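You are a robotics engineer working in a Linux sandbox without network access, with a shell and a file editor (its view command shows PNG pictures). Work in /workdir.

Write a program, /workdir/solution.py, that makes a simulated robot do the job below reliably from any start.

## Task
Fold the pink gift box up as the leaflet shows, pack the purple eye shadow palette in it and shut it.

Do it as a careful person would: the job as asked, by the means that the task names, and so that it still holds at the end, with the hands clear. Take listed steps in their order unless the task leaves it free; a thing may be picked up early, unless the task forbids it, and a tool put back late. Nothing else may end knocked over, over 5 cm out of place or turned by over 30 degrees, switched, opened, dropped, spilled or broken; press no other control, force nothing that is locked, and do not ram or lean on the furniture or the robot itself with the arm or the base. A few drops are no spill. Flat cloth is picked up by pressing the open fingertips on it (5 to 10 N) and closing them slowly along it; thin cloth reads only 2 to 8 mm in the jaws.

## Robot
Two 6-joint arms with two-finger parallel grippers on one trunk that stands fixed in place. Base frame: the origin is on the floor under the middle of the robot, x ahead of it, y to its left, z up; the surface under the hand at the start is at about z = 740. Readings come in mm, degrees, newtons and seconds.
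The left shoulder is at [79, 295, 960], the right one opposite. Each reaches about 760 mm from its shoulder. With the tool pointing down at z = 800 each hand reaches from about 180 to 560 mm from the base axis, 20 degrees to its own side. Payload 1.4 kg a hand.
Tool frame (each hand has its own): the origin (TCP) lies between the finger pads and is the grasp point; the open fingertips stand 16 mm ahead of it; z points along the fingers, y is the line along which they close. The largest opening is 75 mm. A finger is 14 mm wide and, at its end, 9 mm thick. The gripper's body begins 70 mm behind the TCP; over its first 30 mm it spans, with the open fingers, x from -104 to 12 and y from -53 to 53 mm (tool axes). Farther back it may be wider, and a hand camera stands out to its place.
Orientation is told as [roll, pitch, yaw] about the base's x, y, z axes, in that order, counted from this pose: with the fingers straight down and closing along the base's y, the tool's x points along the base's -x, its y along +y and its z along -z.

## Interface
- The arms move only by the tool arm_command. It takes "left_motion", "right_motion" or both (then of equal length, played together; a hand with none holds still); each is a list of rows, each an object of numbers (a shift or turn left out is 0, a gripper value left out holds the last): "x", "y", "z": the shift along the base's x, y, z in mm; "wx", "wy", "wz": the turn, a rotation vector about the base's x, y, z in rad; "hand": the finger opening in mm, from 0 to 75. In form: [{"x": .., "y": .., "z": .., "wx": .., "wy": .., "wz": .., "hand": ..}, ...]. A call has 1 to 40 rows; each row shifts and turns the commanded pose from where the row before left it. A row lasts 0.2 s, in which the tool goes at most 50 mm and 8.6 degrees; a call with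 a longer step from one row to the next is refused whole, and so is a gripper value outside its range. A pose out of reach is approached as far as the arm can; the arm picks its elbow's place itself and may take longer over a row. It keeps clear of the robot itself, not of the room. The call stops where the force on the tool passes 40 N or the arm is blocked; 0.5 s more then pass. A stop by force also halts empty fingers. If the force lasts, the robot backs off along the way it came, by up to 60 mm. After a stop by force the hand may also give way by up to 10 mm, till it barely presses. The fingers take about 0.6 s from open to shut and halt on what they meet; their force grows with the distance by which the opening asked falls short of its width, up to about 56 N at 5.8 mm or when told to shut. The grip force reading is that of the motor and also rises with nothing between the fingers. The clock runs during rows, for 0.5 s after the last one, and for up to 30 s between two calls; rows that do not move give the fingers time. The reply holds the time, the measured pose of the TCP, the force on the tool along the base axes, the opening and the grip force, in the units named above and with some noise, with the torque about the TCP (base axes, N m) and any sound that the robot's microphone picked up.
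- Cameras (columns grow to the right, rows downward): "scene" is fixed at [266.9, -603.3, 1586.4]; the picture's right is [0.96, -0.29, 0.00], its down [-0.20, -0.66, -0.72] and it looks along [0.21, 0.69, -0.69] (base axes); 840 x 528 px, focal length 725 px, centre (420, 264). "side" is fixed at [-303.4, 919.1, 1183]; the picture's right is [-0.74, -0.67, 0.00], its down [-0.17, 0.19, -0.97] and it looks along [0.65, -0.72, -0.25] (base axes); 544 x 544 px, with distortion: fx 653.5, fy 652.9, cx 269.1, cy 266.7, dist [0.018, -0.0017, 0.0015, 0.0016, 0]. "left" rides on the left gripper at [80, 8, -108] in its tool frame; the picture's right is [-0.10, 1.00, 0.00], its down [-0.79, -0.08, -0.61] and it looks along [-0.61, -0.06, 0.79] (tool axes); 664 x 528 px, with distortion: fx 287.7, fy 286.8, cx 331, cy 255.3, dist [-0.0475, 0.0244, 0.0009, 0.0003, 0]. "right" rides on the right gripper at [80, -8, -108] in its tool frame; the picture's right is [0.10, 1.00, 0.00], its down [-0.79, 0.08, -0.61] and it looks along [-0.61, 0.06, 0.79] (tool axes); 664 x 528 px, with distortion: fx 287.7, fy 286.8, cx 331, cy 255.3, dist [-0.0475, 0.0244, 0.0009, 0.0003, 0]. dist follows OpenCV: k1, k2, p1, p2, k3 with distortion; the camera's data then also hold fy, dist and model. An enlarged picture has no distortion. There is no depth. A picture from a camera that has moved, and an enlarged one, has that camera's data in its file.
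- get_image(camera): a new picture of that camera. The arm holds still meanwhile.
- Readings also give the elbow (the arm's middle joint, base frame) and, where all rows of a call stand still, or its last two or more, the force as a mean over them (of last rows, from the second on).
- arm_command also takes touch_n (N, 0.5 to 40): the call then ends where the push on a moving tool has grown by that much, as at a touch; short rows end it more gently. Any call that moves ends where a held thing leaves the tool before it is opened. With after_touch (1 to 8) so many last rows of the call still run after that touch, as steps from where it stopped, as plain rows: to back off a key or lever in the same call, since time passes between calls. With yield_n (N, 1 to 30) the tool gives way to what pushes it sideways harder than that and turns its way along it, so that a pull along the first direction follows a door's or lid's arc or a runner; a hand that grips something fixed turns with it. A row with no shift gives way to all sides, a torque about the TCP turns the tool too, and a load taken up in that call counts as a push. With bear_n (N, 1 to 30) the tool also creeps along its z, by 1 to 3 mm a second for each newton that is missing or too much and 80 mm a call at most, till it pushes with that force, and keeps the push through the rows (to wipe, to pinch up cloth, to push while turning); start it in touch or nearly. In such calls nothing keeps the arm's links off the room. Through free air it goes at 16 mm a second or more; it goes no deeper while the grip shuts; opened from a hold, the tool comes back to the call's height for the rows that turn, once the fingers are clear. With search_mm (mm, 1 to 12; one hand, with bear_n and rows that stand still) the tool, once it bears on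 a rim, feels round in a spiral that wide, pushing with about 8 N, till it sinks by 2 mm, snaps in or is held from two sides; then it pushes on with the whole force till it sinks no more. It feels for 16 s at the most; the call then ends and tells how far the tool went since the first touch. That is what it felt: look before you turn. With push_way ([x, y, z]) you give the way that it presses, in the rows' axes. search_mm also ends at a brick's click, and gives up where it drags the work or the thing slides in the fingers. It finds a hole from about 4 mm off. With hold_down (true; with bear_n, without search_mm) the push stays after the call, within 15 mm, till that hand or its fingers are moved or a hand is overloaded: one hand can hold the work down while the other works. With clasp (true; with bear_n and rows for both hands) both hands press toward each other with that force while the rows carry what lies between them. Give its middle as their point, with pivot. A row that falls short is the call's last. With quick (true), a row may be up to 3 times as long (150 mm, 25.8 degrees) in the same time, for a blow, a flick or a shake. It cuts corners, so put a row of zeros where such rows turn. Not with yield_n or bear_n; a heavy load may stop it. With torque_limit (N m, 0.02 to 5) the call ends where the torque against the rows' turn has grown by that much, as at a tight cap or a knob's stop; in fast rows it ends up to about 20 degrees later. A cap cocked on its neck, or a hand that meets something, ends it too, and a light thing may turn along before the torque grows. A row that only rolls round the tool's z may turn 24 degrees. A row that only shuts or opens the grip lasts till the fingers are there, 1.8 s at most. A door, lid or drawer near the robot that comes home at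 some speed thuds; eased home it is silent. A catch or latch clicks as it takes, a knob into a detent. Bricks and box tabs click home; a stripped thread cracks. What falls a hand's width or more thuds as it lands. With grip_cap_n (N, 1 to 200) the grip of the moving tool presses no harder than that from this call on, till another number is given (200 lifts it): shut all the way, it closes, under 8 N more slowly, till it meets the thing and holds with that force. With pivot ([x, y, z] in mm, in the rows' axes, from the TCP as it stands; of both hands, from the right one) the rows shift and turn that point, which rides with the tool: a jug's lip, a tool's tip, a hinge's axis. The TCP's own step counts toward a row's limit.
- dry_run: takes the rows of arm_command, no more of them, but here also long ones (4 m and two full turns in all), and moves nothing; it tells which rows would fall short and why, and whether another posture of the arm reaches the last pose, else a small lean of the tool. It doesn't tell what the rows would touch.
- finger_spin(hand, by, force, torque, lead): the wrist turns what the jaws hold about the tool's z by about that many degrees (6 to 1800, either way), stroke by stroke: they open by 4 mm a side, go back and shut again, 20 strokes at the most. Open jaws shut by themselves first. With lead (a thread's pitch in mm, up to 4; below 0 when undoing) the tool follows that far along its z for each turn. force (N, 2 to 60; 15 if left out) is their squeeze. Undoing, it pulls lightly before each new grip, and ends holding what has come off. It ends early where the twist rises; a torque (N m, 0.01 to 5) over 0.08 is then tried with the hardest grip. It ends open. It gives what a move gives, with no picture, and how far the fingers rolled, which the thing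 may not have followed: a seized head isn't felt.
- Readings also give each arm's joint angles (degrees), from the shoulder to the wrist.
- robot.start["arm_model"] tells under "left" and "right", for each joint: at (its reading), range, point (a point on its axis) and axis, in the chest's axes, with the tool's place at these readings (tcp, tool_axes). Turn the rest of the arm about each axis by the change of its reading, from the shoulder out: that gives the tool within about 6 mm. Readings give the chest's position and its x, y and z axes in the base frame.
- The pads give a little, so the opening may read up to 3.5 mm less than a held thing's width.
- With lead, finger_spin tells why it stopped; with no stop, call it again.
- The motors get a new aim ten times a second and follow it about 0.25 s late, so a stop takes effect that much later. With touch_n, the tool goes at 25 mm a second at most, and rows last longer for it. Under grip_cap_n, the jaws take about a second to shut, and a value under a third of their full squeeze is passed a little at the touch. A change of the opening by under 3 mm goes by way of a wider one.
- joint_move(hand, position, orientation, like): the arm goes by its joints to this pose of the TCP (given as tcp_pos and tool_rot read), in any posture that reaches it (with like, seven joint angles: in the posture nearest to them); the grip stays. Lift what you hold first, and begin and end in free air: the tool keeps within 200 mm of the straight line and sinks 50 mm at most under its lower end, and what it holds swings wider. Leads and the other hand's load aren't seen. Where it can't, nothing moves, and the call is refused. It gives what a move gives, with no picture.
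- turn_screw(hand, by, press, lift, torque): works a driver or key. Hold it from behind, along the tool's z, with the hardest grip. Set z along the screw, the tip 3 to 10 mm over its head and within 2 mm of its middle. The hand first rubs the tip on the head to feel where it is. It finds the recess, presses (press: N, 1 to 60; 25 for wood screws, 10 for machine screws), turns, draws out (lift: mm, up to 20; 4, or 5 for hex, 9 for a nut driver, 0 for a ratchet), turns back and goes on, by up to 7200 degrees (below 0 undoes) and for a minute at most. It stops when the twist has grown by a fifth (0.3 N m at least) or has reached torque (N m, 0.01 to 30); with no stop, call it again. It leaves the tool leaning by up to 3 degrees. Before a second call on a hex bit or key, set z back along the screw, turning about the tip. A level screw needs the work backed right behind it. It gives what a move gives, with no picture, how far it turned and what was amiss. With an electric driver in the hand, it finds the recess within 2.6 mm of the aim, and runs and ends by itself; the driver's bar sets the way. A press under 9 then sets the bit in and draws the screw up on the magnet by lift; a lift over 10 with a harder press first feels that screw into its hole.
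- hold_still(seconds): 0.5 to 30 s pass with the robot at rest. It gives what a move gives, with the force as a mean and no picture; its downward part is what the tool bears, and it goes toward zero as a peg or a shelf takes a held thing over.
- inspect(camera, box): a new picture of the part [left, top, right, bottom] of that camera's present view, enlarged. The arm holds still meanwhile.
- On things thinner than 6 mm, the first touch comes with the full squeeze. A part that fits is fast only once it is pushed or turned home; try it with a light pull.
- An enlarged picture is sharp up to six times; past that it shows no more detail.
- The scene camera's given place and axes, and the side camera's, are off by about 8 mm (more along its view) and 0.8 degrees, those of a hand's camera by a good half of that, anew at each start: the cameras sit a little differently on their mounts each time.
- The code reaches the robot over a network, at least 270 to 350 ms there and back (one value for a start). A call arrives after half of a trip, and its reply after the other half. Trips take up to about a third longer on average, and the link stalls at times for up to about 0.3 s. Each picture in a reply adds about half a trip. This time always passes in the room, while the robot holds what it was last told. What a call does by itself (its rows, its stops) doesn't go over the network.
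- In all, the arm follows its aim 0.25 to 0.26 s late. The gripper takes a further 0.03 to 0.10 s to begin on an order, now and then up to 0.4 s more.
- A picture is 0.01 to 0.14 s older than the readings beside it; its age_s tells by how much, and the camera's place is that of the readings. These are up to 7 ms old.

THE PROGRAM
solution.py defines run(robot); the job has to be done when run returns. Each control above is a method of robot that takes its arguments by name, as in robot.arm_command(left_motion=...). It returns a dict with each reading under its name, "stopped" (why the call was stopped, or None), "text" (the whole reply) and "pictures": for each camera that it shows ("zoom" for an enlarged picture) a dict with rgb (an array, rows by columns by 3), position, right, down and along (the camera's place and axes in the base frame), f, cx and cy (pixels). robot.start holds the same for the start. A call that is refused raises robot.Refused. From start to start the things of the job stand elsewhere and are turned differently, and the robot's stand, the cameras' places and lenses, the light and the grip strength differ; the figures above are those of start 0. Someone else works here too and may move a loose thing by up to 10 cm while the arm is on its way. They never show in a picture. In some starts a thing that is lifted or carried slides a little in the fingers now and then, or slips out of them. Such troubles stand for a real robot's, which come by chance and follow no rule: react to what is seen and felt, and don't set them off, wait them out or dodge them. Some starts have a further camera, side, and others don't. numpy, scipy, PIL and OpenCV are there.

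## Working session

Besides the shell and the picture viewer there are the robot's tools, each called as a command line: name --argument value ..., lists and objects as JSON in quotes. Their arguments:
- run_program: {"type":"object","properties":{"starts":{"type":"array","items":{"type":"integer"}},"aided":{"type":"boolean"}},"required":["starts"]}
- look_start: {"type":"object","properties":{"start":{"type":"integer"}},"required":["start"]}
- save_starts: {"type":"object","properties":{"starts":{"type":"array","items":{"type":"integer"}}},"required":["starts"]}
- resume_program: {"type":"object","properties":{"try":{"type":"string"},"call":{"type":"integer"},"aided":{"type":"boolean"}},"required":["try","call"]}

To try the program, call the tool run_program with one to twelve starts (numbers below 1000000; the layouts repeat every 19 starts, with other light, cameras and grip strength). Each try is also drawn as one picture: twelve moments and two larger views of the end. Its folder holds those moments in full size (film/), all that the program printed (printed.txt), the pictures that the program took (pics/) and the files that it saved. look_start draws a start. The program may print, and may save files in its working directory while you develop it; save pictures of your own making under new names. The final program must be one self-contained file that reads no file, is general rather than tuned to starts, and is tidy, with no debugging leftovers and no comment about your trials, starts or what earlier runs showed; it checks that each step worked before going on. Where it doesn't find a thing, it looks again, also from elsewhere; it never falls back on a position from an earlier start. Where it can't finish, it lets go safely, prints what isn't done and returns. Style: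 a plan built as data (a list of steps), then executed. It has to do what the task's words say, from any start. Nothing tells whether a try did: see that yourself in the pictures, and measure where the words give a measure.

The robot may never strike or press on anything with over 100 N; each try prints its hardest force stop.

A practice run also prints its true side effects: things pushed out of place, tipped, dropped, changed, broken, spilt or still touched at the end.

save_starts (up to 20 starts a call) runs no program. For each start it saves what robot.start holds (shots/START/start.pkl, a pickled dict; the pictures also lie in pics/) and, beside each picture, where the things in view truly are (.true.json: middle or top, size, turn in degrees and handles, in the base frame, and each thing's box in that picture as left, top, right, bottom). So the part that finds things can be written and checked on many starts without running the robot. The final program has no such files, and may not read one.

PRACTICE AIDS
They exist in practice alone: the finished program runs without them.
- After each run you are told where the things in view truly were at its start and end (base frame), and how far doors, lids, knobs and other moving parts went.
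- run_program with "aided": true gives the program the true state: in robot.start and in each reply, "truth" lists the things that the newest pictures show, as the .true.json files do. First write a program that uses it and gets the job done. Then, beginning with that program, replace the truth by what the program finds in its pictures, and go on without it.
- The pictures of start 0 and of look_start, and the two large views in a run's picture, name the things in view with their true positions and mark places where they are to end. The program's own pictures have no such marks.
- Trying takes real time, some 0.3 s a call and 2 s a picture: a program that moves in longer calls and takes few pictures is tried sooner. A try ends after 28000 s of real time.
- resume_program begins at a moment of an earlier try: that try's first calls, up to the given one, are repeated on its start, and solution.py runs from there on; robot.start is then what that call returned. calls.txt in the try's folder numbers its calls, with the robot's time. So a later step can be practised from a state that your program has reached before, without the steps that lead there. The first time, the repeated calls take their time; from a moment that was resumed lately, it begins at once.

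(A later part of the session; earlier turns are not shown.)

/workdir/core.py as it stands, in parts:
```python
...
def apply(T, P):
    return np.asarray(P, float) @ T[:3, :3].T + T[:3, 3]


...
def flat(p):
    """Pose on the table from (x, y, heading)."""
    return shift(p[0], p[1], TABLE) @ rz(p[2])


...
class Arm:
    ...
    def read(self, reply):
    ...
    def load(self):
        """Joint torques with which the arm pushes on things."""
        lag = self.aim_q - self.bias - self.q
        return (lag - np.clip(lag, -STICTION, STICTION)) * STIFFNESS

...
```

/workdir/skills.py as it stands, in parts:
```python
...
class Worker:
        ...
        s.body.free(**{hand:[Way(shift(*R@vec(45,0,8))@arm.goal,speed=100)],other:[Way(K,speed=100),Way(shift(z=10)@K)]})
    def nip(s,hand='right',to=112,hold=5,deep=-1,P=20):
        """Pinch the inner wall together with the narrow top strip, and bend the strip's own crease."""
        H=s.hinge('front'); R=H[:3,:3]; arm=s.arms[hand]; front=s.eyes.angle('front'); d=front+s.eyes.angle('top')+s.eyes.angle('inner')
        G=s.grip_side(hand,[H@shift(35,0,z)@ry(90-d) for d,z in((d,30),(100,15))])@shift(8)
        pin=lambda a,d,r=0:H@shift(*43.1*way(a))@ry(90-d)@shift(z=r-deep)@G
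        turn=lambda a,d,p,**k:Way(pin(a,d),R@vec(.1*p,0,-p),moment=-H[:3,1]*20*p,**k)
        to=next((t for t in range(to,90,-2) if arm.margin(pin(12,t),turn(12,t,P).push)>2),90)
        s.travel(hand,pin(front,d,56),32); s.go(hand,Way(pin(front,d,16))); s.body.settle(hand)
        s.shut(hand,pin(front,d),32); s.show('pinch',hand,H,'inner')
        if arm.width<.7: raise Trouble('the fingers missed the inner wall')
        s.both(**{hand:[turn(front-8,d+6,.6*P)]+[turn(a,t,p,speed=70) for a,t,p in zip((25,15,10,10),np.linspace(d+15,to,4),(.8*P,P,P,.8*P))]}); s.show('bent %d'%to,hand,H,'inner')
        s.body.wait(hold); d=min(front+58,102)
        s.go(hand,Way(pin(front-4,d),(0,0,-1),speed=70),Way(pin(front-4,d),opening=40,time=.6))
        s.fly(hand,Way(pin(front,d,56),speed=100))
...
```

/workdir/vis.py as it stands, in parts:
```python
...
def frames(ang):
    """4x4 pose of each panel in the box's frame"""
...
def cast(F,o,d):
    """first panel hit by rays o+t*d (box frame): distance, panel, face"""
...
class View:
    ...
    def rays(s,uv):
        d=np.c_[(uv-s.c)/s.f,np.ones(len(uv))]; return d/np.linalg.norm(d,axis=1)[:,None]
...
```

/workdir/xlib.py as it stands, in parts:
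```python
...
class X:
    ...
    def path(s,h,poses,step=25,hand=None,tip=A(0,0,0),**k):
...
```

View /workdir/runs/046_start19/film.png

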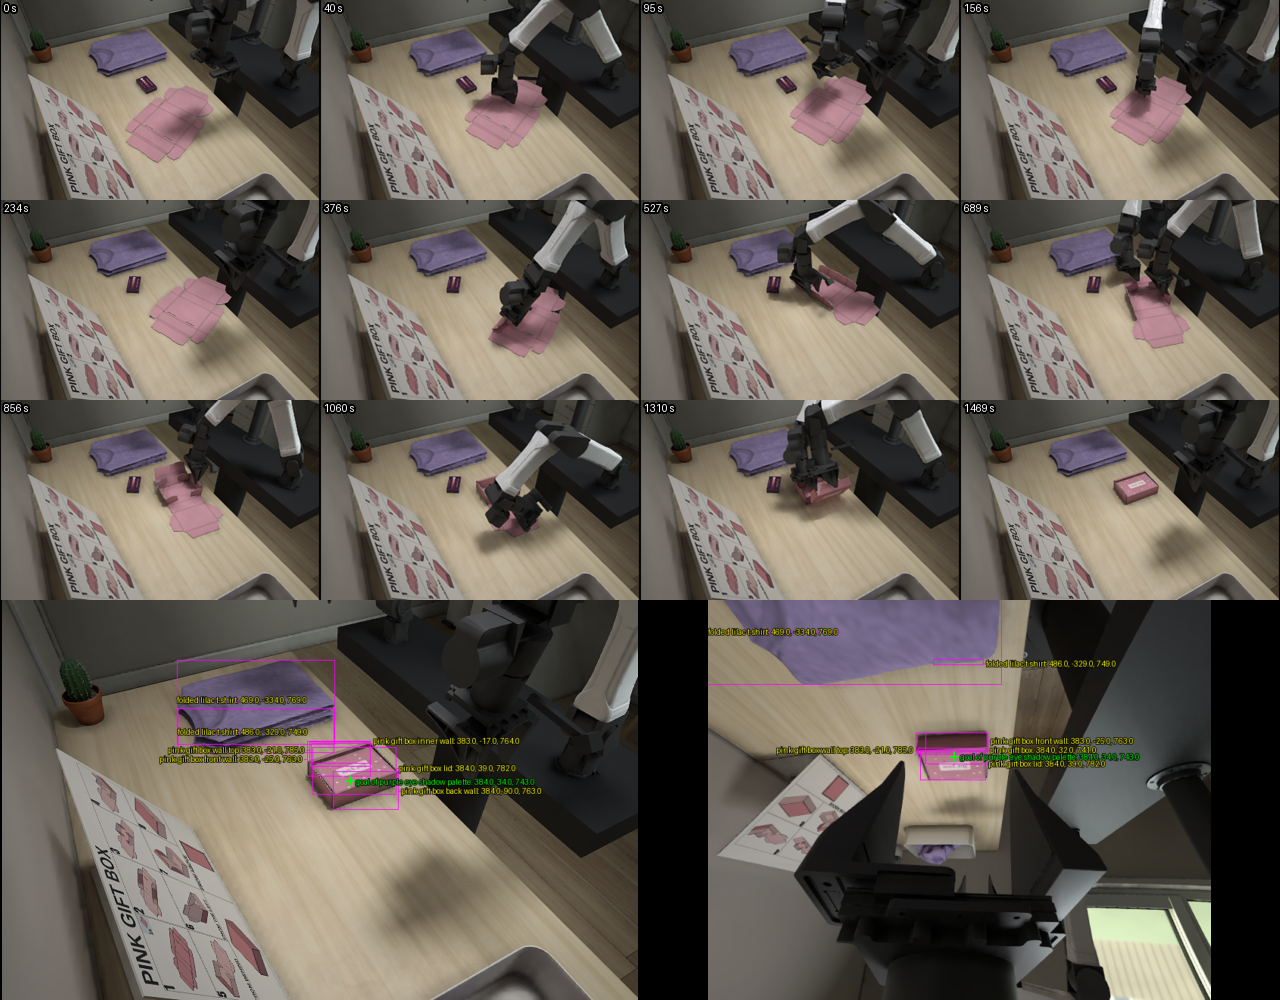

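```bash
cd /workdir; sed -n '/lift the inner/,$p' runs/046_start25/say.txt | cut -c1-160 | head -60; for s in 19 20 22 24 25 26 27 34; do echo == $s $(grep -c ' move ' runs/046_start$s/say.txt) moves: $(grep ' step ' runs/046_start$s/say.txt | cut -d' ' -f3- | uniq -c | awk '$1>1{printf "%s:%s_%s_%s ",$1,$2,$4,$5}'); grep TROUBLE runs/046_start$s/say.txt | cut -c1-60 | tr '\n' ';'; echo; done
```

```text
263 step lift the inner wall
   265 down 0.3 [20.  3.  1.] tilt -2 F [  0.   0. -14.] w 71.8 g 0 inner=0.3 top=-0.0 front=-0.0
   267 shut [19.  4.  1.] tilt -1 F [ -0.   1. -22.] w 55.9 g 10 inner=0.7 top=1.4 front=-0.1
   268 roll [18.  4. 17.] tilt 27 F [ -5.   1. -14.] w 46.3 g 9 inner=23.2 top=15.6 front=1.4
   LOOK 273 t=727 [383. 110. -17.] front=-0 top=2 inner=5
273 step lift the inner wall
   275 down 0.5 [20.  4.  1.] tilt -2 F [  0.   0. -14.] w 71.6 g 0 inner=5.2 top=2.3 front=-0.1
   277 shut [17.  4.  1.] tilt -1 F [ -0.   1. -23.] w 58.9 g 12 inner=6.5 top=2.2 front=-0.1
   278 roll [12.  4. 17.] tilt 26 F [ -4.   1. -14.] w 50.8 g 7 inner=33.6 top=16.0 front=-0.1
   LOOK 283 t=759 [390. 112. -19.] front=-0 top=2 inner=11
283 step raise the front wall
   holder left low z 1.7 F [  1.   0. -20.]
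   289 up [-29.   5. 110.] tilt -56 F [-3. -0. -1.] w 54.1 g 0 inner=18.3 fL=88.5 fR=88.5 top=8.3 front=86.2
   LOOK 296 t=801 [390. 112. -19.] front=48 top=5 inner=14
296 move [376.  50.  -5.]
   LOOK 308 t=823 [384.  46.  -6.] front=47 top=4 inner=14
308 step crease the top of the front wall
   314 pinch [27. -6. 32.] tilt -26 F [-0. -0. -1.] w 2.6 g 56 inner=3.0 top=11.4 front=50.2
   315 bent 112 [47. -8. 10.] tilt 23 F [  2.  -1. -16.] w 2.3 g 56 inner=7.7 top=93.6 front=25.9
   LOOK 321 t=856 [383.  44.  -6.] front=38 top=54 inner=10
321 step roll the inner wall over the ears
   328 curl [-10.  -0.  41.] tilt -52 F [-5.  0. -1.] w 40.1 g 2 inner=13.9 fL=96.8 fR=98.7 sL=77.9 sR=76.7 top=55.2 front=85.5
   329 curl [-17.   1.  46.] tilt -18 F [ -1.  -0. -15.] w 33.7 g 2 inner=27.4 fL=106.6 fR=109.7 sL=80.8 sR=79.9 top=52.1 front=92.7
   332 curl [-10.  -0.   2.] tilt 1 F [ 0. -0. -4.] w 30.3 g 2 inner=54.0 fL=89.5 fR=89.5 sL=90.0 sR=90.0 top=97.6 front=88.4
   338 clinch [-6.  1.  5.] tilt 0 F [ 0. -0.  1.] w 13.4 g 0 inner=105.7 top=70.6 front=89.5
   LOOK 344 t=912 [383.  44.  -5.] front=90 top=70 inner=106
344 step click the tabs into their slots
   355 clinch [-4. -1.  6.] tilt -0 F [0. 0. 1.] w 13.3 g 1 inner=102.8 top=71.3 front=89.3
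   359 press [-7.  2. 47.] tilt -1 F [  0.  -0. -25.] w 0.2 g 40 inner=100.9 top=72.4 front=89.1
   LOOK 364 t=952 [382.  42.  -5.] front=54 top=54 inner=61
364 step click the tabs into their slots
   375 clinch [-6.  1.  6.] tilt -1 F [ 0. -0.  2.] w 13.0 g 0 inner=45.1 top=44.8 front=30.5
   380 press [12. -3.  2.] tilt 4 F [ 1. -1. -9.] w 1.9 g 56 inner=5.2 top=87.8 front=25.4
   LOOK 385 t=993 [386.  70.  -5.] front=39 top=44 inner=20
385 move [376.  50.  -5.]
   LOOK 397 t=1017 [389.  48.  -5.] front=40 top=53 inner=30
397 step click the tabs into their slots
   408 clinch [-6. -0. 10.] tilt -1 F [ 0. -0.  1.] w 13.2 g 0 inner=82.9 top=95.1 front=30.2
   415 press [10. -8.  7.] tilt 4 F [  1.  -0. -10.] w 0.0 g 40 inner=83.9 top=97.8 front=30.9
   LOOK 420 t=1060 [392.  28.  -2.] front=31 top=95 inner=84
420 move [376.  50.  -5.]
   LOOK 429 t=1081 [381.  49.  -6.] front=30 top=93 inner=84
429 step click the tabs into their slots
   440 clinch [-5. -1. 12.] tilt -0 F [0. 0. 0.] w 13.3 g 0 inner=79.9 top=99.9 front=12.3
   447 press [11. -9.  9.] tilt 4 F [  1.   0. -10.] w 0.1 g 39 inner=81.5 top=103.0 front=7.9
   LOOK 452 t=1124 [388.  50.  -6.] front=19 top=101 inner=82
452 step click the tabs into their slots
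   463 clinch [-3. -3. 10.] tilt 0 F [-0.  0.  1.] w 12.9 g 1 inner=79.0 top=100.7 front=9.5
   470 press [11. -8.  8.] tilt 5 F [  1.  -0. -10.] w 0.4 g 43 inner=81.0 top=103.5 front=7.8
   LOOK 475 t=1168 [396.  47.  -5.] front=18 top=101 inner=82
== 19 6 moves: 2:slide_blank_to 6:fold_first_side 3:fold_right_side 3:crease_left_wing 3:crease_right_wing 3:crease_flap_
126 TROUBLE a move was stopped;
== 20 5 moves: 2:slide_blank_to 3:fold_first_side 3:fold_left_side 3:lift_inner_wall 2:roll_inner_wall 3:click_tabs_into 3:crease_left_wing 3:crease_right_wing 3:crease_flap_

== 22 5 moves: 3:fold_first_side 3:fold_left_side 2:lift_inner_wall 3:crease_left_wing 4:crease_right_wing 3:crease_flap_

== 24 6 moves: 2:put_palette_aside 3:fold_first_side 3:fold_left_side 3:lift_inner_wall 3:crease_left_wing 3:crease_right_wing 3:crease_flap_
80 TROUBLE the fingers missed the palette;
== 25 8 moves: 6:fold_first_side 3:fold_left_side 2:lift_inner_wall 5:click_tabs_into
115 TROUBLE a move was stopped;123 TROUBLE a move was stopped;
== 26 6 moves: 3:fold_first_side 3:fold_right_side 2:lift_inner_wall 2:click_tabs_into 3:crease_left_wing 3:crease_right_wing 3:crease_flap_

== 27 7 moves: 2:slide_blank_to 3:fold_first_side 3:fold_right_side 2:lift_inner_wall 3:crease_left_wing 3:crease_right_wing 3:crease_flap_

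== 34 6 moves: 3:fold_first_side 3:fold_left_side 2:lift_inner_wall 3:crease_left_wing 3:crease_right_wing 3:crease_flap_
494 TROUBLE a move was stopped;
```

```bash
cd /workdir; for s in 19 20 22 24 26 27 34; do echo == $s; sed -n '/crease the top/,/crease the left wing/p' runs/046_start$s/say.txt | grep -v ' step \|NOTE.*xx' | sed 's/fL=.*top/top/; s/tilt/t/; s/ F \[[^]]*\]//; s/ g [0-9]*//' | cut -c1-110; done; sed -n '/put the pal/,/fold the first/p' runs/046_start24/say.txt; sed -n '/fold the first/,/fold the right/p' runs/046_start19/say.txt | cut -c1-150 | head -40
```

```text
== 19
   329 pinch [24. -4. 34.] t -28 w 2.4 inner=2.9 top=8.3 front=51.3
   330 bent 112 [47. -8. 12.] t 24 w 2.1 inner=8.9 top=91.2 front=25.9
   LOOK 336 t=896 [374.  47.  -5.] front=39 top=53 inner=9
   343 curl [-11.   1.  42.] t -52 w 40.3 inner=13.0 top=52.4 front=88.8
   344 curl [-16.   3.  37.] t -16 w 33.7 inner=25.8 top=75.3 front=90.8
   347 curl [-5. -1.  2.] t 1 w 30.4 inner=54.3 top=97.5 front=88.6
   353 clinch [-6.  2.  9.] t -0 w 13.0 inner=103.7 top=71.0 front=89.4
   LOOK 359 t=952 [375.  46.  -4.] front=89 top=71 inner=104
   370 clinch [-6. -1.  9.] t -1 w 12.7 inner=103.2 top=75.5 front=89.5
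   NOTE 377 ['heard: click, click']
   377 press [-7. -0. 45.] t -0 w 0.0 inner=92.1 top=86.9 front=89.5
   LOOK 382 t=996 [377.  45.  -3.] front=89 top=87 inner=92
== 20
   322 pinch [25. -9. 32.] t -25 w 2.3 inner=1.1 top=11.4 front=52.9
   323 bent 112 [ 47. -10.   9.] t 23 w 2.0 inner=0.9 top=101.7 front=24.1
   LOOK 329 t=865 [379.  53.  -5.] front=37 top=59 inner=5
   336 curl [-9. -0. 41.] t -52 w 40.6 inner=9.4 top=60.4 front=84.3
   337 curl [-18.   1.  44.] t -17 w 33.6 inner=20.2 top=62.5 front=92.4
   340 curl [-16.   0.  36.] t -2 w 29.6 inner=26.3 top=85.9 front=88.0
   346 clinch [-11.   2.  24.] t -2 w 14.8 inner=73.0 top=88.9 front=88.5
   LOOK 352 t=921 [376.  47.  -5.] front=52 top=59 inner=40
   359 curl [-9. -1. 39.] t -52 w 40.4 inner=38.8 top=52.4 front=81.8
   360 curl [-17.  -1.  36.] t -21 w 34.3 inner=54.0 top=48.2 front=91.2
   363 curl [-16.   2.   1.] t -0 w 30.0 inner=64.1 top=86.2 front=89.2
   369 clinch [-5.  1.  7.] t -0 w 13.2 inner=104.5 top=70.7 front=89.3
   LOOK 375 t=977 [376.  45.  -5.] front=89 top=71 inner=104
   386 clinch [-5. -1.  6.] t -0 w 13.2 inner=107.7 top=70.2 front=89.6
   390 press [-8.  4. 47.] t -0 w 0.1 inner=106.9 top=70.8 front=89.6
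   LOOK 395 t=1018 [377.  45.  -5.] front=90 top=70 inner=107
   406 clinch [-6.  1.  8.] t -0 w 13.3 inner=105.7 top=70.7 front=89.5
   410 press [-8.  3. 47.] t -0 w 0.1 inner=104.7 top=71.5 front=89.4
   LOOK 415 t=1058 [377.  46.  -4.] front=89 top=71 inner=105
   423 clinch [-7.  1.  7.] t -0 w 13.2 inner=103.4 top=75.3 front=89.5
   NOTE 430 ['heard: click, click']
   430 press [-10.   4.  45.] t -1 w 0.0 inner=91.3 top=87.7 front=89.5
   LOOK 435 t=1099 [378.  46.  -3.] front=89 top=88 inner=91
== 22
   265 pinch [29. -7. 32.] t -25 w 2.3 inner=7.9 top=9.9 front=47.9
   266 bent 112 [ 52. -10.  11.] t 24 w 2.2 inner=10.3 top=91.1 front=25.4
   LOOK 272 t=752 [371.  44.  -5.] front=38 top=53 inner=11
   279 curl [-10.   1.  43.] t -52 w 40.3 inner=15.3 top=50.6 front=86.3
   280 curl [-17.   3.  44.] t -17 w 33.6 inner=30.0 top=57.2 front=92.1
   283 curl [-8. -2.  5.] t 1 w 30.5 inner=51.7 top=98.0 front=90.6
   289 clinch [-7.  1.  9.] t -0 w 13.4 inner=107.7 top=70.1 front=89.6
   LOOK 295 t=807 [371.  44.  -5.] front=90 top=70 inner=108
   306 clinch [-5.  0.  7.] t 0 w 12.4 inner=103.8 top=74.9 front=89.5
   NOTE 310 ['heard: click, click']
   310 press [-8.  1. 45.] t -1 w 0.0 inner=91.0 top=88.1 front=89.6
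   LOOK 315 t=851 [373.  43.  -5.] front=89 top=89 inner=90
== 24
   317 pinch [27. -8. 32.] t -25 w 2.5 inner=3.8 top=11.9 front=50.3
   318 bent 112 [ 51. -12.   8.] t 23 w 2.2 inner=11.0 top=90.8 front=26.1
   LOOK 324 t=877 [374.  47.  -5.] front=38 top=52 inner=11
   330 curl [-9. -2. 42.] t -52 w 40.1 inner=15.7 top=50.9 front=86.1
   331 curl [-17.  -1.  40.] t -17 w 32.9 inner=27.4 top=65.8 front=91.2
   334 curl [-7. -2.  1.] t 1 w 30.1 inner=62.4 top=89.3 front=88.3
   340 clinch [-6.  1.  8.] t -0 w 13.2 inner=108.1 top=70.0 front=89.7
   LOOK 346 t=933 [374.  47.  -5.] front=90 top=70 inner=108
   355 clinch [-4.  1.  6.] t 0 w 13.4 inner=102.6 top=76.2 front=89.5
   NOTE 362 ['heard: click, click']
   362 press [-8.  2. 44.] t -1 w 0.0 inner=90.8 top=88.3 front=89.6
   LOOK 367 t=975 [375.  46.  -5.] front=89 top=89 inner=90
== 26
   292 pinch [27. -8. 31.] t -24 w 2.2 inner=5.5 top=12.8 front=48.5
   293 bent 112 [ 50. -11.  12.] t 25 w 2.1 inner=13.1 top=87.8 front=25.7
   LOOK 299 t=809 [374.  43.  -6.] front=38 top=51 inner=10
   304 curl [-12.  -0.  43.] t -52 w 40.1 inner=14.2 top=48.0 front=89.9
   305 curl [-15.   0.  39.] t -16 w 33.8 inner=27.8 top=66.4 front=91.1
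   308 curl [-7. -2.  1.] t 1 w 28.1 inner=66.2 top=89.0 front=88.3
   314 clinch [-4.  0.  6.] t 0 w 13.5 inner=103.8 top=71.0 front=89.4
   LOOK 320 t=864 [375.  41.  -5.] front=89 top=71 inner=104
   331 clinch [-5. -1.  8.] t -0 w 13.3 inner=106.3 top=70.5 front=89.5
   338 press [-5. -0. 45.] t 0 w 0.0 inner=105.1 top=71.4 front=89.4
   LOOK 343 t=910 [376.  41.  -4.] front=89 top=71 inner=105
   354 clinch [-7. -0.  9.] t -0 w 13.2 inner=105.1 top=73.6 front=89.6
   NOTE 361 ['heard: click, click']
   361 press [-6.  0. 44.] t -0 w 0.2 inner=92.2 top=86.9 front=89.6
   LOOK 366 t=955 [377.  42.  -3.] front=89 top=87 inner=92
== 27
   319 pinch [29. -8. 31.] t -24 w 2.7 inner=3.0 top=15.7 front=47.8
   320 bent 112 [ 50. -11.  11.] t 23 w 2.2 inner=10.7 top=90.1 front=25.2
   LOOK 326 t=869 [378.  39.  -5.] front=38 top=52 inner=9
   333 curl [-10.  -1.  42.] t -52 w 40.4 inner=13.0 top=54.2 front=86.3
   334 curl [-15.   1.  37.] t -17 w 32.8 inner=25.0 top=72.7 front=91.0
   337 curl [-7. -1.  1.] t 1 w 30.2 inner=54.1 top=97.6 front=88.4
   343 clinch [-4. -1.  6.] t 0 w 12.6 inner=99.6 top=79.3 front=89.4
   LOOK 349 t=924 [377.  39.  -4.] front=89 top=79 inner=100
   NOTE 357 ['heard: click, click']
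   360 clinch [-5.  1.  8.] t -0 w 12.4 inner=97.4 top=81.5 front=89.4
   LOOK 365 t=955 [377.  39.  -4.] front=89 top=82 inner=97
   370 press [-9.  2. 45.] t -0 w 0.1 inner=88.9 top=90.2 front=89.5
   LOOK 375 t=976 [377.  39.  -4.] front=89 top=90 inner=89
== 34
   294 pinch [26. -9. 33.] t -24 w 2.3 inner=7.7 top=8.6 front=50.4
   295 bent 112 [ 58. -13.  10.] t 26 w 2.0 inner=7.0 top=96.3 front=25.4
   LOOK 301 t=811 [379.  49.  -5.] front=38 top=56 inner=12
   306 curl [-10.   0.  40.] t -51 w 40.3 inner=16.2 top=52.6 front=86.5
   307 curl [-16.   0.  38.] t -16 w 33.1 inner=26.9 top=68.2 front=91.3
   310 curl [-6. -1.  4.] t 2 w 29.4 inner=56.0 top=97.5 front=88.8
   316 clinch [-6.  0.  7.] t -0 w 12.5 inner=98.7 top=80.2 front=89.4
   LOOK 322 t=864 [380.  50.  -6.] front=89 top=80 inner=99
   NOTE 328 ['heard: click, click']
   332 clinch [-6.  1.  7.] t 0 w 12.9 inner=97.5 top=81.5 front=89.4
   LOOK 337 t=893 [380.  52.  -6.] front=89 top=82 inner=98
   342 press [-10.   0.  44.] t -0 w 0.1 inner=88.9 top=90.1 front=89.5
   LOOK 347 t=914 [380.  52.  -6.] front=89 top=90 inner=89
73 step put the palette aside
73 park [ 360. -200.  100.] 32.266303815848715
   80 grip [2. 2. 3.] tilt 10 F [-0.  0.  0.] w 0.1 g 0 
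80 TROUBLE the fingers missed the palette
   LOOK 87 t=183 [377. 122.  40.] 
87 step put the palette aside
87 park [ 360. -200.  100.] 31.643754087073795
   94 grip [2. 1. 3.] tilt 10 F [-0.  0.  0.] w 53.4 g 21 
   LOOK 105 t=222 [377. 122.  40.] 
105 step fold the first side up
101 step fold the first side up
   103 down 0.6 [16. -0.  1.] tilt -2 F [  1.   0. -14.] w 74.7 g 0 sL=0.2
   105 shut [14.  3.  1.] tilt -1 F [  0.   1. -22.] w 65.6 g 10 sL=1.0
   106 roll [ 9.  2. 14.] tilt 21 F [ -2.   1. -17.] w 61.2 g 13 sL=36.0
   LOOK 113 t=232 [405. 163. 116.] sideL=12 sideR=0
113 step fold the first side up
   115 down 0.3 [14. -0.  1.] tilt -2 F [  1.   0. -14.] w 74.5 g 0 sL=12.5
   117 shut [14.  2.  1.] tilt -1 F [ -0.   1. -21.] w 60.8 g 9 sL=14.6
   118 roll [-4.  3. 21.] tilt 46 F [ -6.  -0. -11.] w 32.8 g 11 sL=64.8
   LOOK 123 t=268 [395. 181. 117.] sideL=35 sideR=0
123 step fold the first side up
   NOTE 126 ['stopped in row 11 (left hand): the force on the tool passed its limit at 40 N (the readings are from after the']
126 TROUBLE a move was stopped
   LOOK 131 t=289 [394. 184. 117.] sideL=35 sideR=0
131 step fold the first side up
   134 over [-5.  7. 19.] tilt 24 F [ -4.   1. -12.] w 22.3 g 17 sL=42.8
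   LOOK 141 t=325 [375. 219. 119.] sideL=26 sideR=0
141 step fold the first side up
   143 down 0.5 [ 8.  1. -0.] tilt -2 F [  1.  -0. -14.] w 74.4 g 0 sL=25.6
   145 shut [10.  5.  1.] tilt -1 F [  0.   0. -22.] w 56.8 g 10 sL=32.8
   146 roll [-14.   7.   9.] tilt 33 F [ -2.  -1. -14.] w 12.6 g 8 sL=135.7
   LOOK 151 t=359 [374. 229. 120.] sideL=69 sideR=0
151 step fold the first side up
   154 over [-25.   6.   9.] tilt 21 F [ -2.   0. -12.] w 25.1 g 3 sL=137.5
   LOOK 161 t=395 [372. 235. 120.] sideL=81 sideR=0
161 move [382. 113.  45.]
   LOOK 171 t=417 [387. 113.  44.] sideR=0
171 step fold the right side up
```

```bash
cd /workdir; cat > vdata.py <<'EOF'
"""recorded looks (development only)"""
from dev import *
def mk(t):
    jpg,f,c,R,p=t
    return View(dict(rgb=cv2.imdecode(jpg,1),f=f[0],fy=f[1],cx=c[0],cy=c[1],right=R[:,0],down=R[:,1],along=R[:,2],position=p))
def looks(name): return pickle.load(open('/workdir/runs/%s/looks.pkl'%name,'rb'))
def sheet(ims,cols,w,out='/tmp/m.png'):
    ims=[cv2.resize(i,(w,round(w*.795)),interpolation=cv2.INTER_AREA) for i in ims]
    while len(ims)%cols: ims.append(ims[0]*0)
    cv2.imwrite(out,np.vstack([np.hstack(ims[i:i+cols]) for i in range(0,len(ims),cols)]))
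EOF
python3 - <<'EOF'
import sys; sys.path.insert(0,'/workdir')
from vdata import *
L=looks('046_start20'); print([(l['call'],len(l['views'])) for l in L]); print(mk(L[0]['views'][0]).rgb.shape,[t[1] for t in L[0]['views']])
pick=[L[i] for i in (2,7,12,17,21,24,-4,-2)]
ims=[np.ascontiguousarray(mk(t).rgb[...,::-1]) for l in pick for t in l['views'][:2]]
sheet(ims,4,480); print([l['call'] for l in pick])
EOF
```

```text
[(86, 4), (104, 4), (116, 4), (126, 2), (136, 2), (145, 2), (155, 2), (165, 2), (175, 2), (187, 2), (200, 2), (214, 2), (226, 2), (238, 2), (252, 2), (262, 2), (272, 2), (282, 2), (292, 2), (306, 2), (316, 2), (329, 2), (352, 2), (375, 2), (395, 2), (415, 2), (435, 2), (445, 2), (455, 2), (465, 2), (475, 2), (485, 2), (495, 2), (505, 2), (515, 2), (525, 2), (537, 2), (548, 2), (564, 4), (589, 4)]
(524, 664, 3) [array([498.6, 498.6]), array([699.3, 699.3]), array([287.7, 286.8]), array([521.1, 521.1])]
[116, 165, 226, 282, 329, 395, 537, 564]
```

View /tmp/m.png

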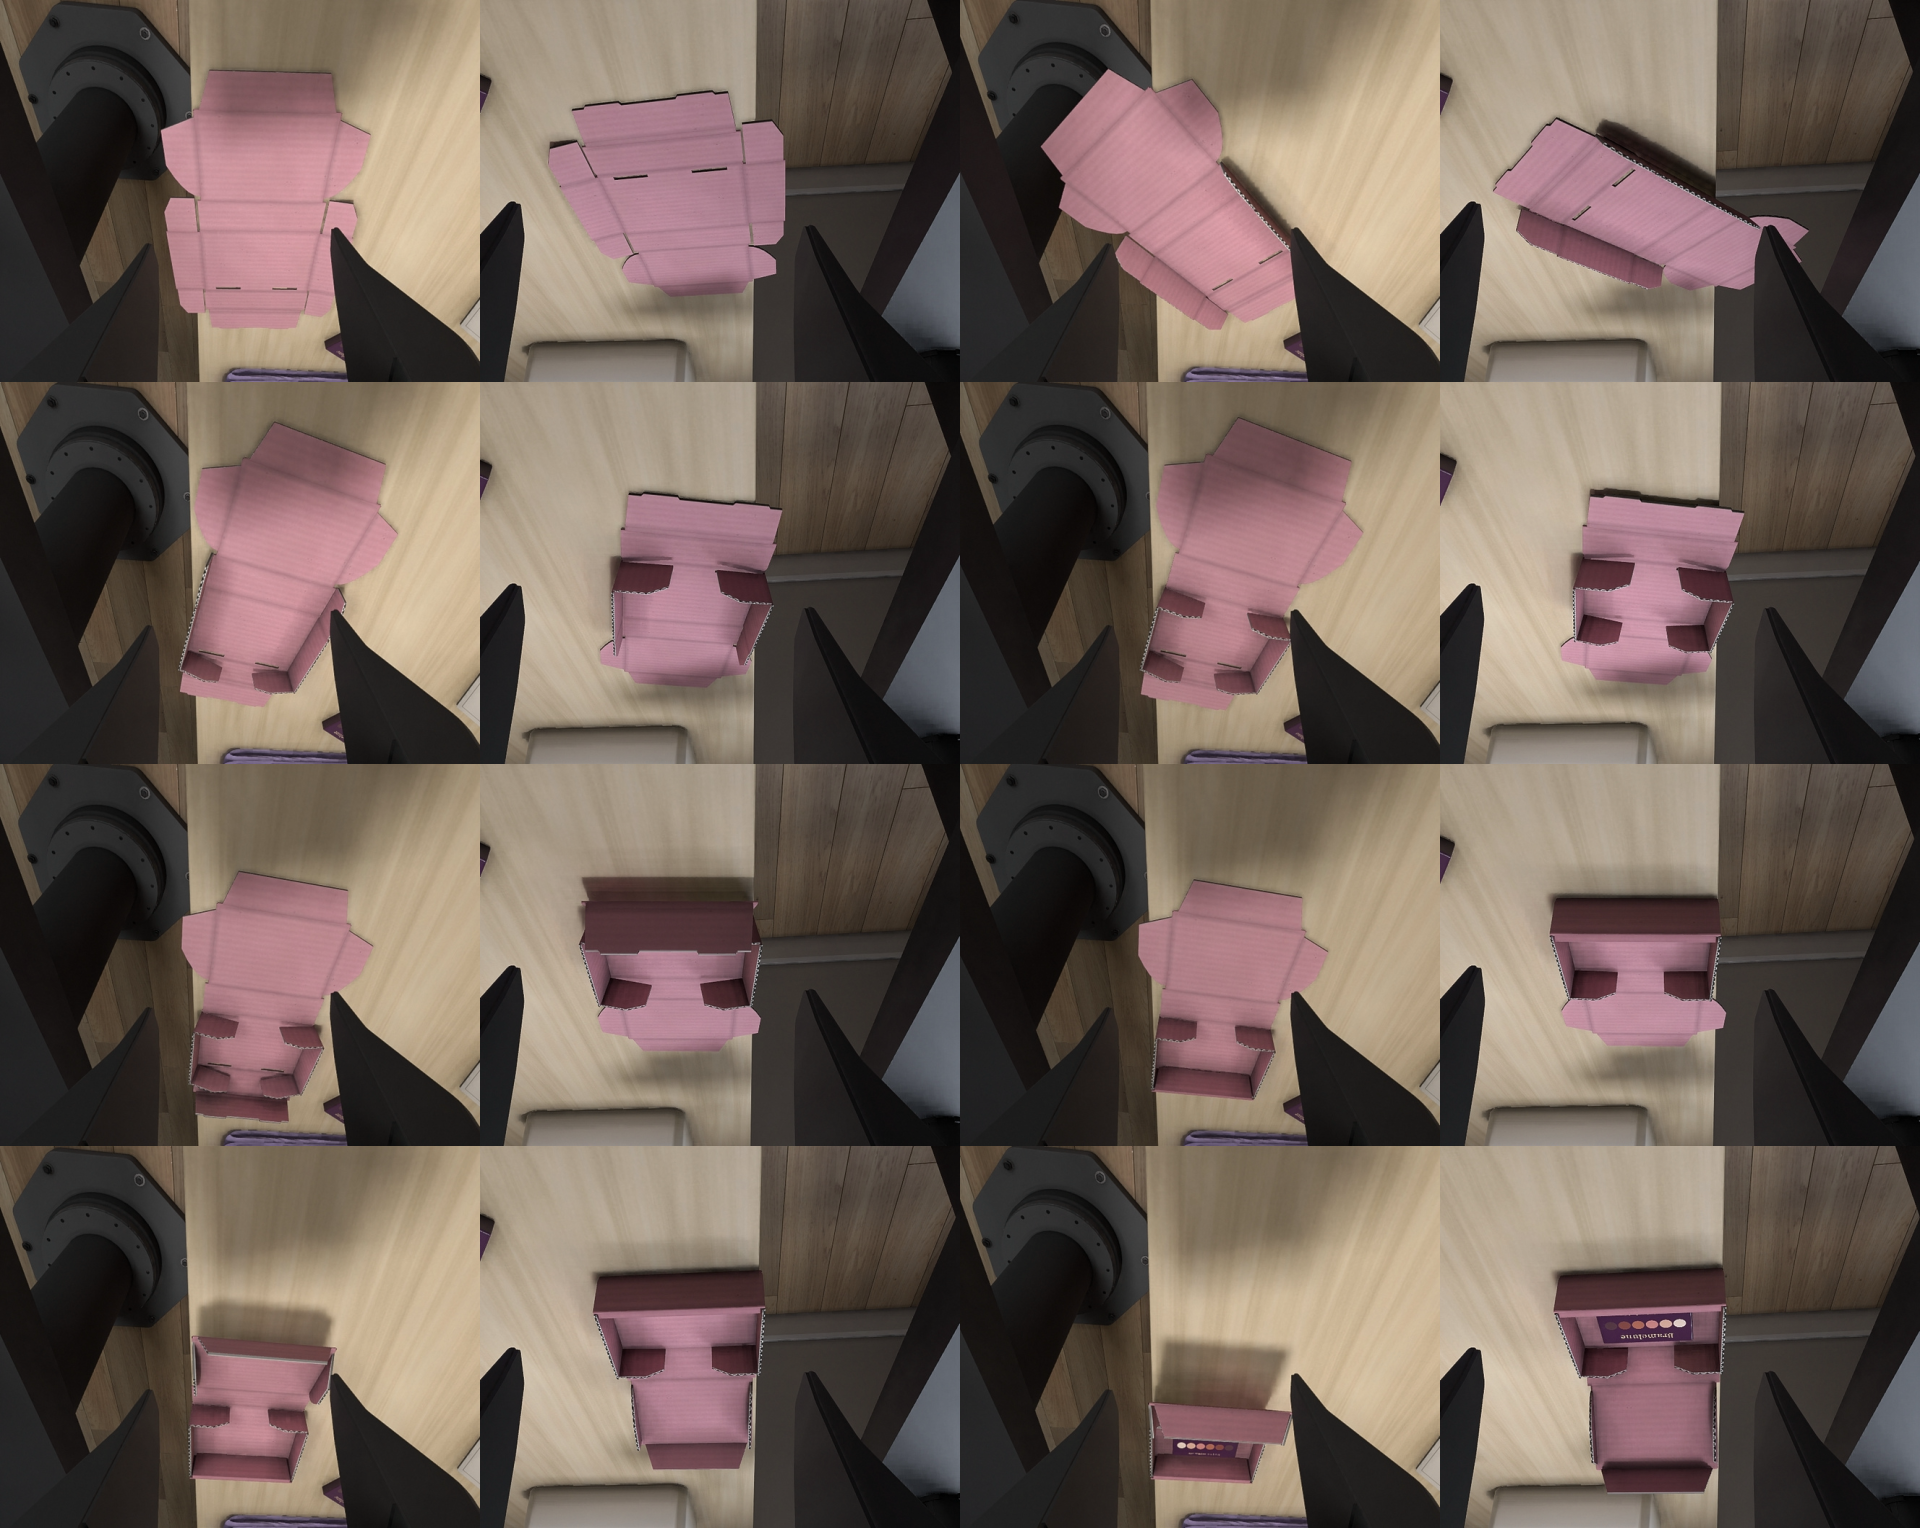

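```bash
cd /workdir; cat > /tmp/e3.py <<'EOF'
def rep(a,b,n=1):
    global s
    assert s.count(a)>=1,a
    s=s.replace(a,b,n)
p='/workdir/skills.py'; s=open(p).read()
rep("def nip(s,hand='right',to=112","def nip(s,hand='right',to=124")
open(p,'w').write(s)
EOF
python3 /tmp/e3.py; cat > /tmp/s1.py <<'EOF'
import sys; sys.path.insert(0,'/workdir')
from vdata import *
rows=[]
for si,st in enumerate((19,20,22,24,25,26,27,34)):
    L=looks('046_start%d'%st)
    for l in L[::2]:
        B=flat(l['box']); F=frames(l['angles'])
        for vi,t in enumerate(l['views'][:2]):
            v=mk(t); R,p=inv(B)[:3,:3]@v.R,apply(inv(B),v.p)
            uv=np.dstack(np.meshgrid(np.arange(4,660,5),np.arange(4,520,5))).reshape(-1,2)
            _,who,face=cast(F,p,v.rays(uv)@R.T); lum=v.L[uv[:,1],uv[:,0]].mean(1); g=v.g[uv[:,1],uv[:,0]]; rb=v.rb[uv[:,1],uv[:,0]]; S=v.S[uv[:,1],uv[:,0]]
            tab=(who<0)&(S<-.5); ref=np.percentile(lum[tab],70)
            for i,n in enumerate(NAMES):
                k=len(PLANES[i][1])
                for f,sg in((k-2,1),(k-1,-1)):
                    m=(who==i)&(face==f)
                    if m.sum()>15: rows.append((si,vi,i,sg,*(B[:3,:3]@F[i,:3,2]*sg),np.median(lum[m])-ref,np.median(g[m]),np.median(rb[m]),np.mean(S[m]),np.median(v.v[uv[:,1],uv[:,0]][m]),ref,np.median(g[tab]),np.median(rb[tab])))
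R=np.array(rows); np.save('/tmp/s1.npy',R); np.set_printoptions(precision=2)
for sg in(1,-1):
    for lo,hi in((.98,1.1),(.9,.98),(.7,.9),(.4,.7),(.15,.4),(-.05,.15),(-.3,-.05),(-.6,-.3),(-1,-.6)):
        m=(R[:,3]==sg)&(R[:,6]>lo)&(R[:,6]<=hi)
        if m.sum(): print(sg,lo,hi,m.sum(),'L',np.percentile(R[m,7],[5,50,95]),'g',np.percentile(R[m,8],[5,50,95]),'rb',np.percentile(R[m,9],[5,50,95]),'S',np.percentile(R[m,10],[5,50]),'v',np.percentile(R[m,11],[5,50]).round())
for si in range(8):
    for vi in(0,1):
        m=(R[:,0]==si)&(R[:,1]==vi); A_=np.c_[np.ones(m.sum()),R[m,4:7]]; c=np.linalg.lstsq(A_,R[m,7],rcond=None)[0]; print(si,vi,c,round(np.std(A_@c-R[m,7]),2),'table',np.median(R[m,12:],0),'flat g',np.median(R[m&(R[:,6]>.98),8:10],0))
EOF
time python3 /tmp/s1.py
```

```text
1 0.98 1.1 2198 L [-0.55 -0.08  0.02] g [0.33 0.37 0.4 ] rb [0.17 0.24 0.37] S [0.69 0.98] v [107. 171.]
1 0.9 0.98 92 L [-0.18 -0.07  0.01] g [0.34 0.37 0.4 ] rb [0.17 0.24 0.3 ] S [0.86 0.96] v [152. 172.]
1 0.7 0.9 18 L [-0.42 -0.11 -0.06] g [0.33 0.38 0.41] rb [0.18 0.25 0.35] S [0.81 0.96] v [ 98. 178.]
1 0.4 0.7 86 L [-0.48 -0.29 -0.08] g [0.36 0.41 0.45] rb [0.2  0.28 0.4 ] S [0.79 0.97] v [ 99. 146.]
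1 0.15 0.4 266 L [-1.11 -0.45 -0.27] g [0.07 0.46 0.52] rb [0.22 0.32 0.44] S [0.29 0.92] v [ 61. 122.]
1 -0.05 0.15 475 L [-1.06 -0.74 -0.44] g [0.36 0.49 0.65] rb [0.24 0.39 0.52] S [0.44 0.93] v [67. 95.]
1 -0.3 -0.05 28 L [-1.03 -0.67 -0.56] g [0.24 0.49 0.53] rb [0.22 0.37 0.48] S [0.39 0.91] v [70. 99.]
1 -0.6 -0.3 3 L [-1.07 -1.06 -0.97] g [0.43 0.49 0.56] rb [0.38 0.42 0.44] S [0.77 0.86] v [65. 71.]
-1 0.98 1.1 108 L [-0.2  -0.15 -0.07] g [0.16 0.39 0.45] rb [0.21 0.27 0.4 ] S [0.15 0.96] v [127. 161.]
-1 0.9 0.98 7 L [-0.23 -0.19 -0.09] g [0.4  0.44 0.45] rb [0.23 0.24 0.32] S [0.96 1.  ] v [152. 159.]
-1 0.7 0.9 4 L [-0.2  -0.18 -0.14] g [0.34 0.43 0.46] rb [0.24 0.24 0.29] S [0.64 0.99] v [152. 159.]
-1 0.4 0.7 3 L [-0.55 -0.5  -0.43] g [0.44 0.45 0.46] rb [0.3 0.3 0.3] S [0.99 1.  ] v [109. 112.]
-1 0.15 0.4 14 L [-0.82 -0.65 -0.31] g [0.4  0.43 0.49] rb [0.28 0.34 0.44] S [0.94 0.98] v [ 75. 102.]
-1 -0.05 0.15 359 L [-1.07 -0.77 -0.59] g [0.37 0.54 0.63] rb [0.33 0.43 0.58] S [0.78 0.96] v [67. 94.]
-1 -0.3 -0.05 68 L [-1.39 -0.92 -0.6 ] g [0.15 0.33 0.4 ] rb [0.22 0.44 0.57] S [0.17 0.73] v [55. 81.]
-1 -0.6 -0.3 21 L [-1.16 -0.97 -0.78] g [0.3  0.36 0.46] rb [0.38 0.49 0.55] S [0.51 0.88] v [59. 82.]
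-1 -1 -0.6 17 L [-1.56 -1.09 -0.67] g [0.32 0.37 0.43] rb [0.39 0.5  0.56] S [0.68 0.97] v [42. 62.]
0 0 [-0.73 -0.19  0.1   0.57] 0.19 table [ 5.23 -0.07  0.34] flat g [0.38 0.3 ]
0 1 [-0.6  -0.04  0.33  0.44] 0.27 table [ 5.09 -0.08  0.2 ] flat g [0.36 0.18]
1 0 [-0.76 -0.15  0.06  0.61] 0.12 table [ 5.18 -0.07  0.3 ] flat g [0.37 0.26]
1 1 [-0.71 -0.11  0.34  0.61] 0.17 table [ 5.16 -0.04  0.21] flat g [0.4  0.18]
2 0 [-0.72 -0.18  0.02  0.62] 0.11 table [ 5.06 -0.08  0.25] flat g [0.36 0.24]
2 1 [-0.65 -0.12  0.23  0.53] 0.11 table [ 5.18 -0.09  0.27] flat g [0.35 0.26]
3 0 [-0.7  -0.17 -0.05  0.59] 0.11 table [ 4.74 -0.09  0.4 ] flat g [0.37 0.38]
3 1 [-0.65 -0.11  0.25  0.44] 0.29 table [ 5.05 -0.08  0.26] flat g [0.36 0.25]
4 0 [-0.66 -0.22 -0.07  0.52] 0.19 table [ 5.13 -0.06  0.22] flat g [0.38 0.2 ]
4 1 [-0.66 -0.2   0.29  0.45] 0.32 table [ 5.1  -0.06  0.22] flat g [0.38 0.21]
5 0 [-0.71 -0.22  0.16  0.64] 0.16 table [ 4.99 -0.09  0.26] flat g [0.36 0.23]
5 1 [-0.73 -0.31  0.24  0.59] 0.25 table [ 5.03 -0.07  0.29] flat g [0.39 0.27]
6 0 [-0.72 -0.16  0.07  0.58] 0.11 table [ 5.15 -0.07  0.26] flat g [0.37 0.22]
6 1 [-0.66 -0.13  0.32  0.49] 0.3 table [ 5.14 -0.06  0.23] flat g [0.37 0.2 ]
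7 0 [-0.57 -0.06 -0.08  0.5 ] 0.11 table [ 5.02 -0.09  0.3 ] flat g [0.36 0.28]
7 1 [-0.55 -0.05  0.31  0.44] 0.17 table [ 5.07 -0.1   0.22] flat g [0.34 0.21]
real	0m35.398s
user	0m35.146s
sys	0m0.432s
```

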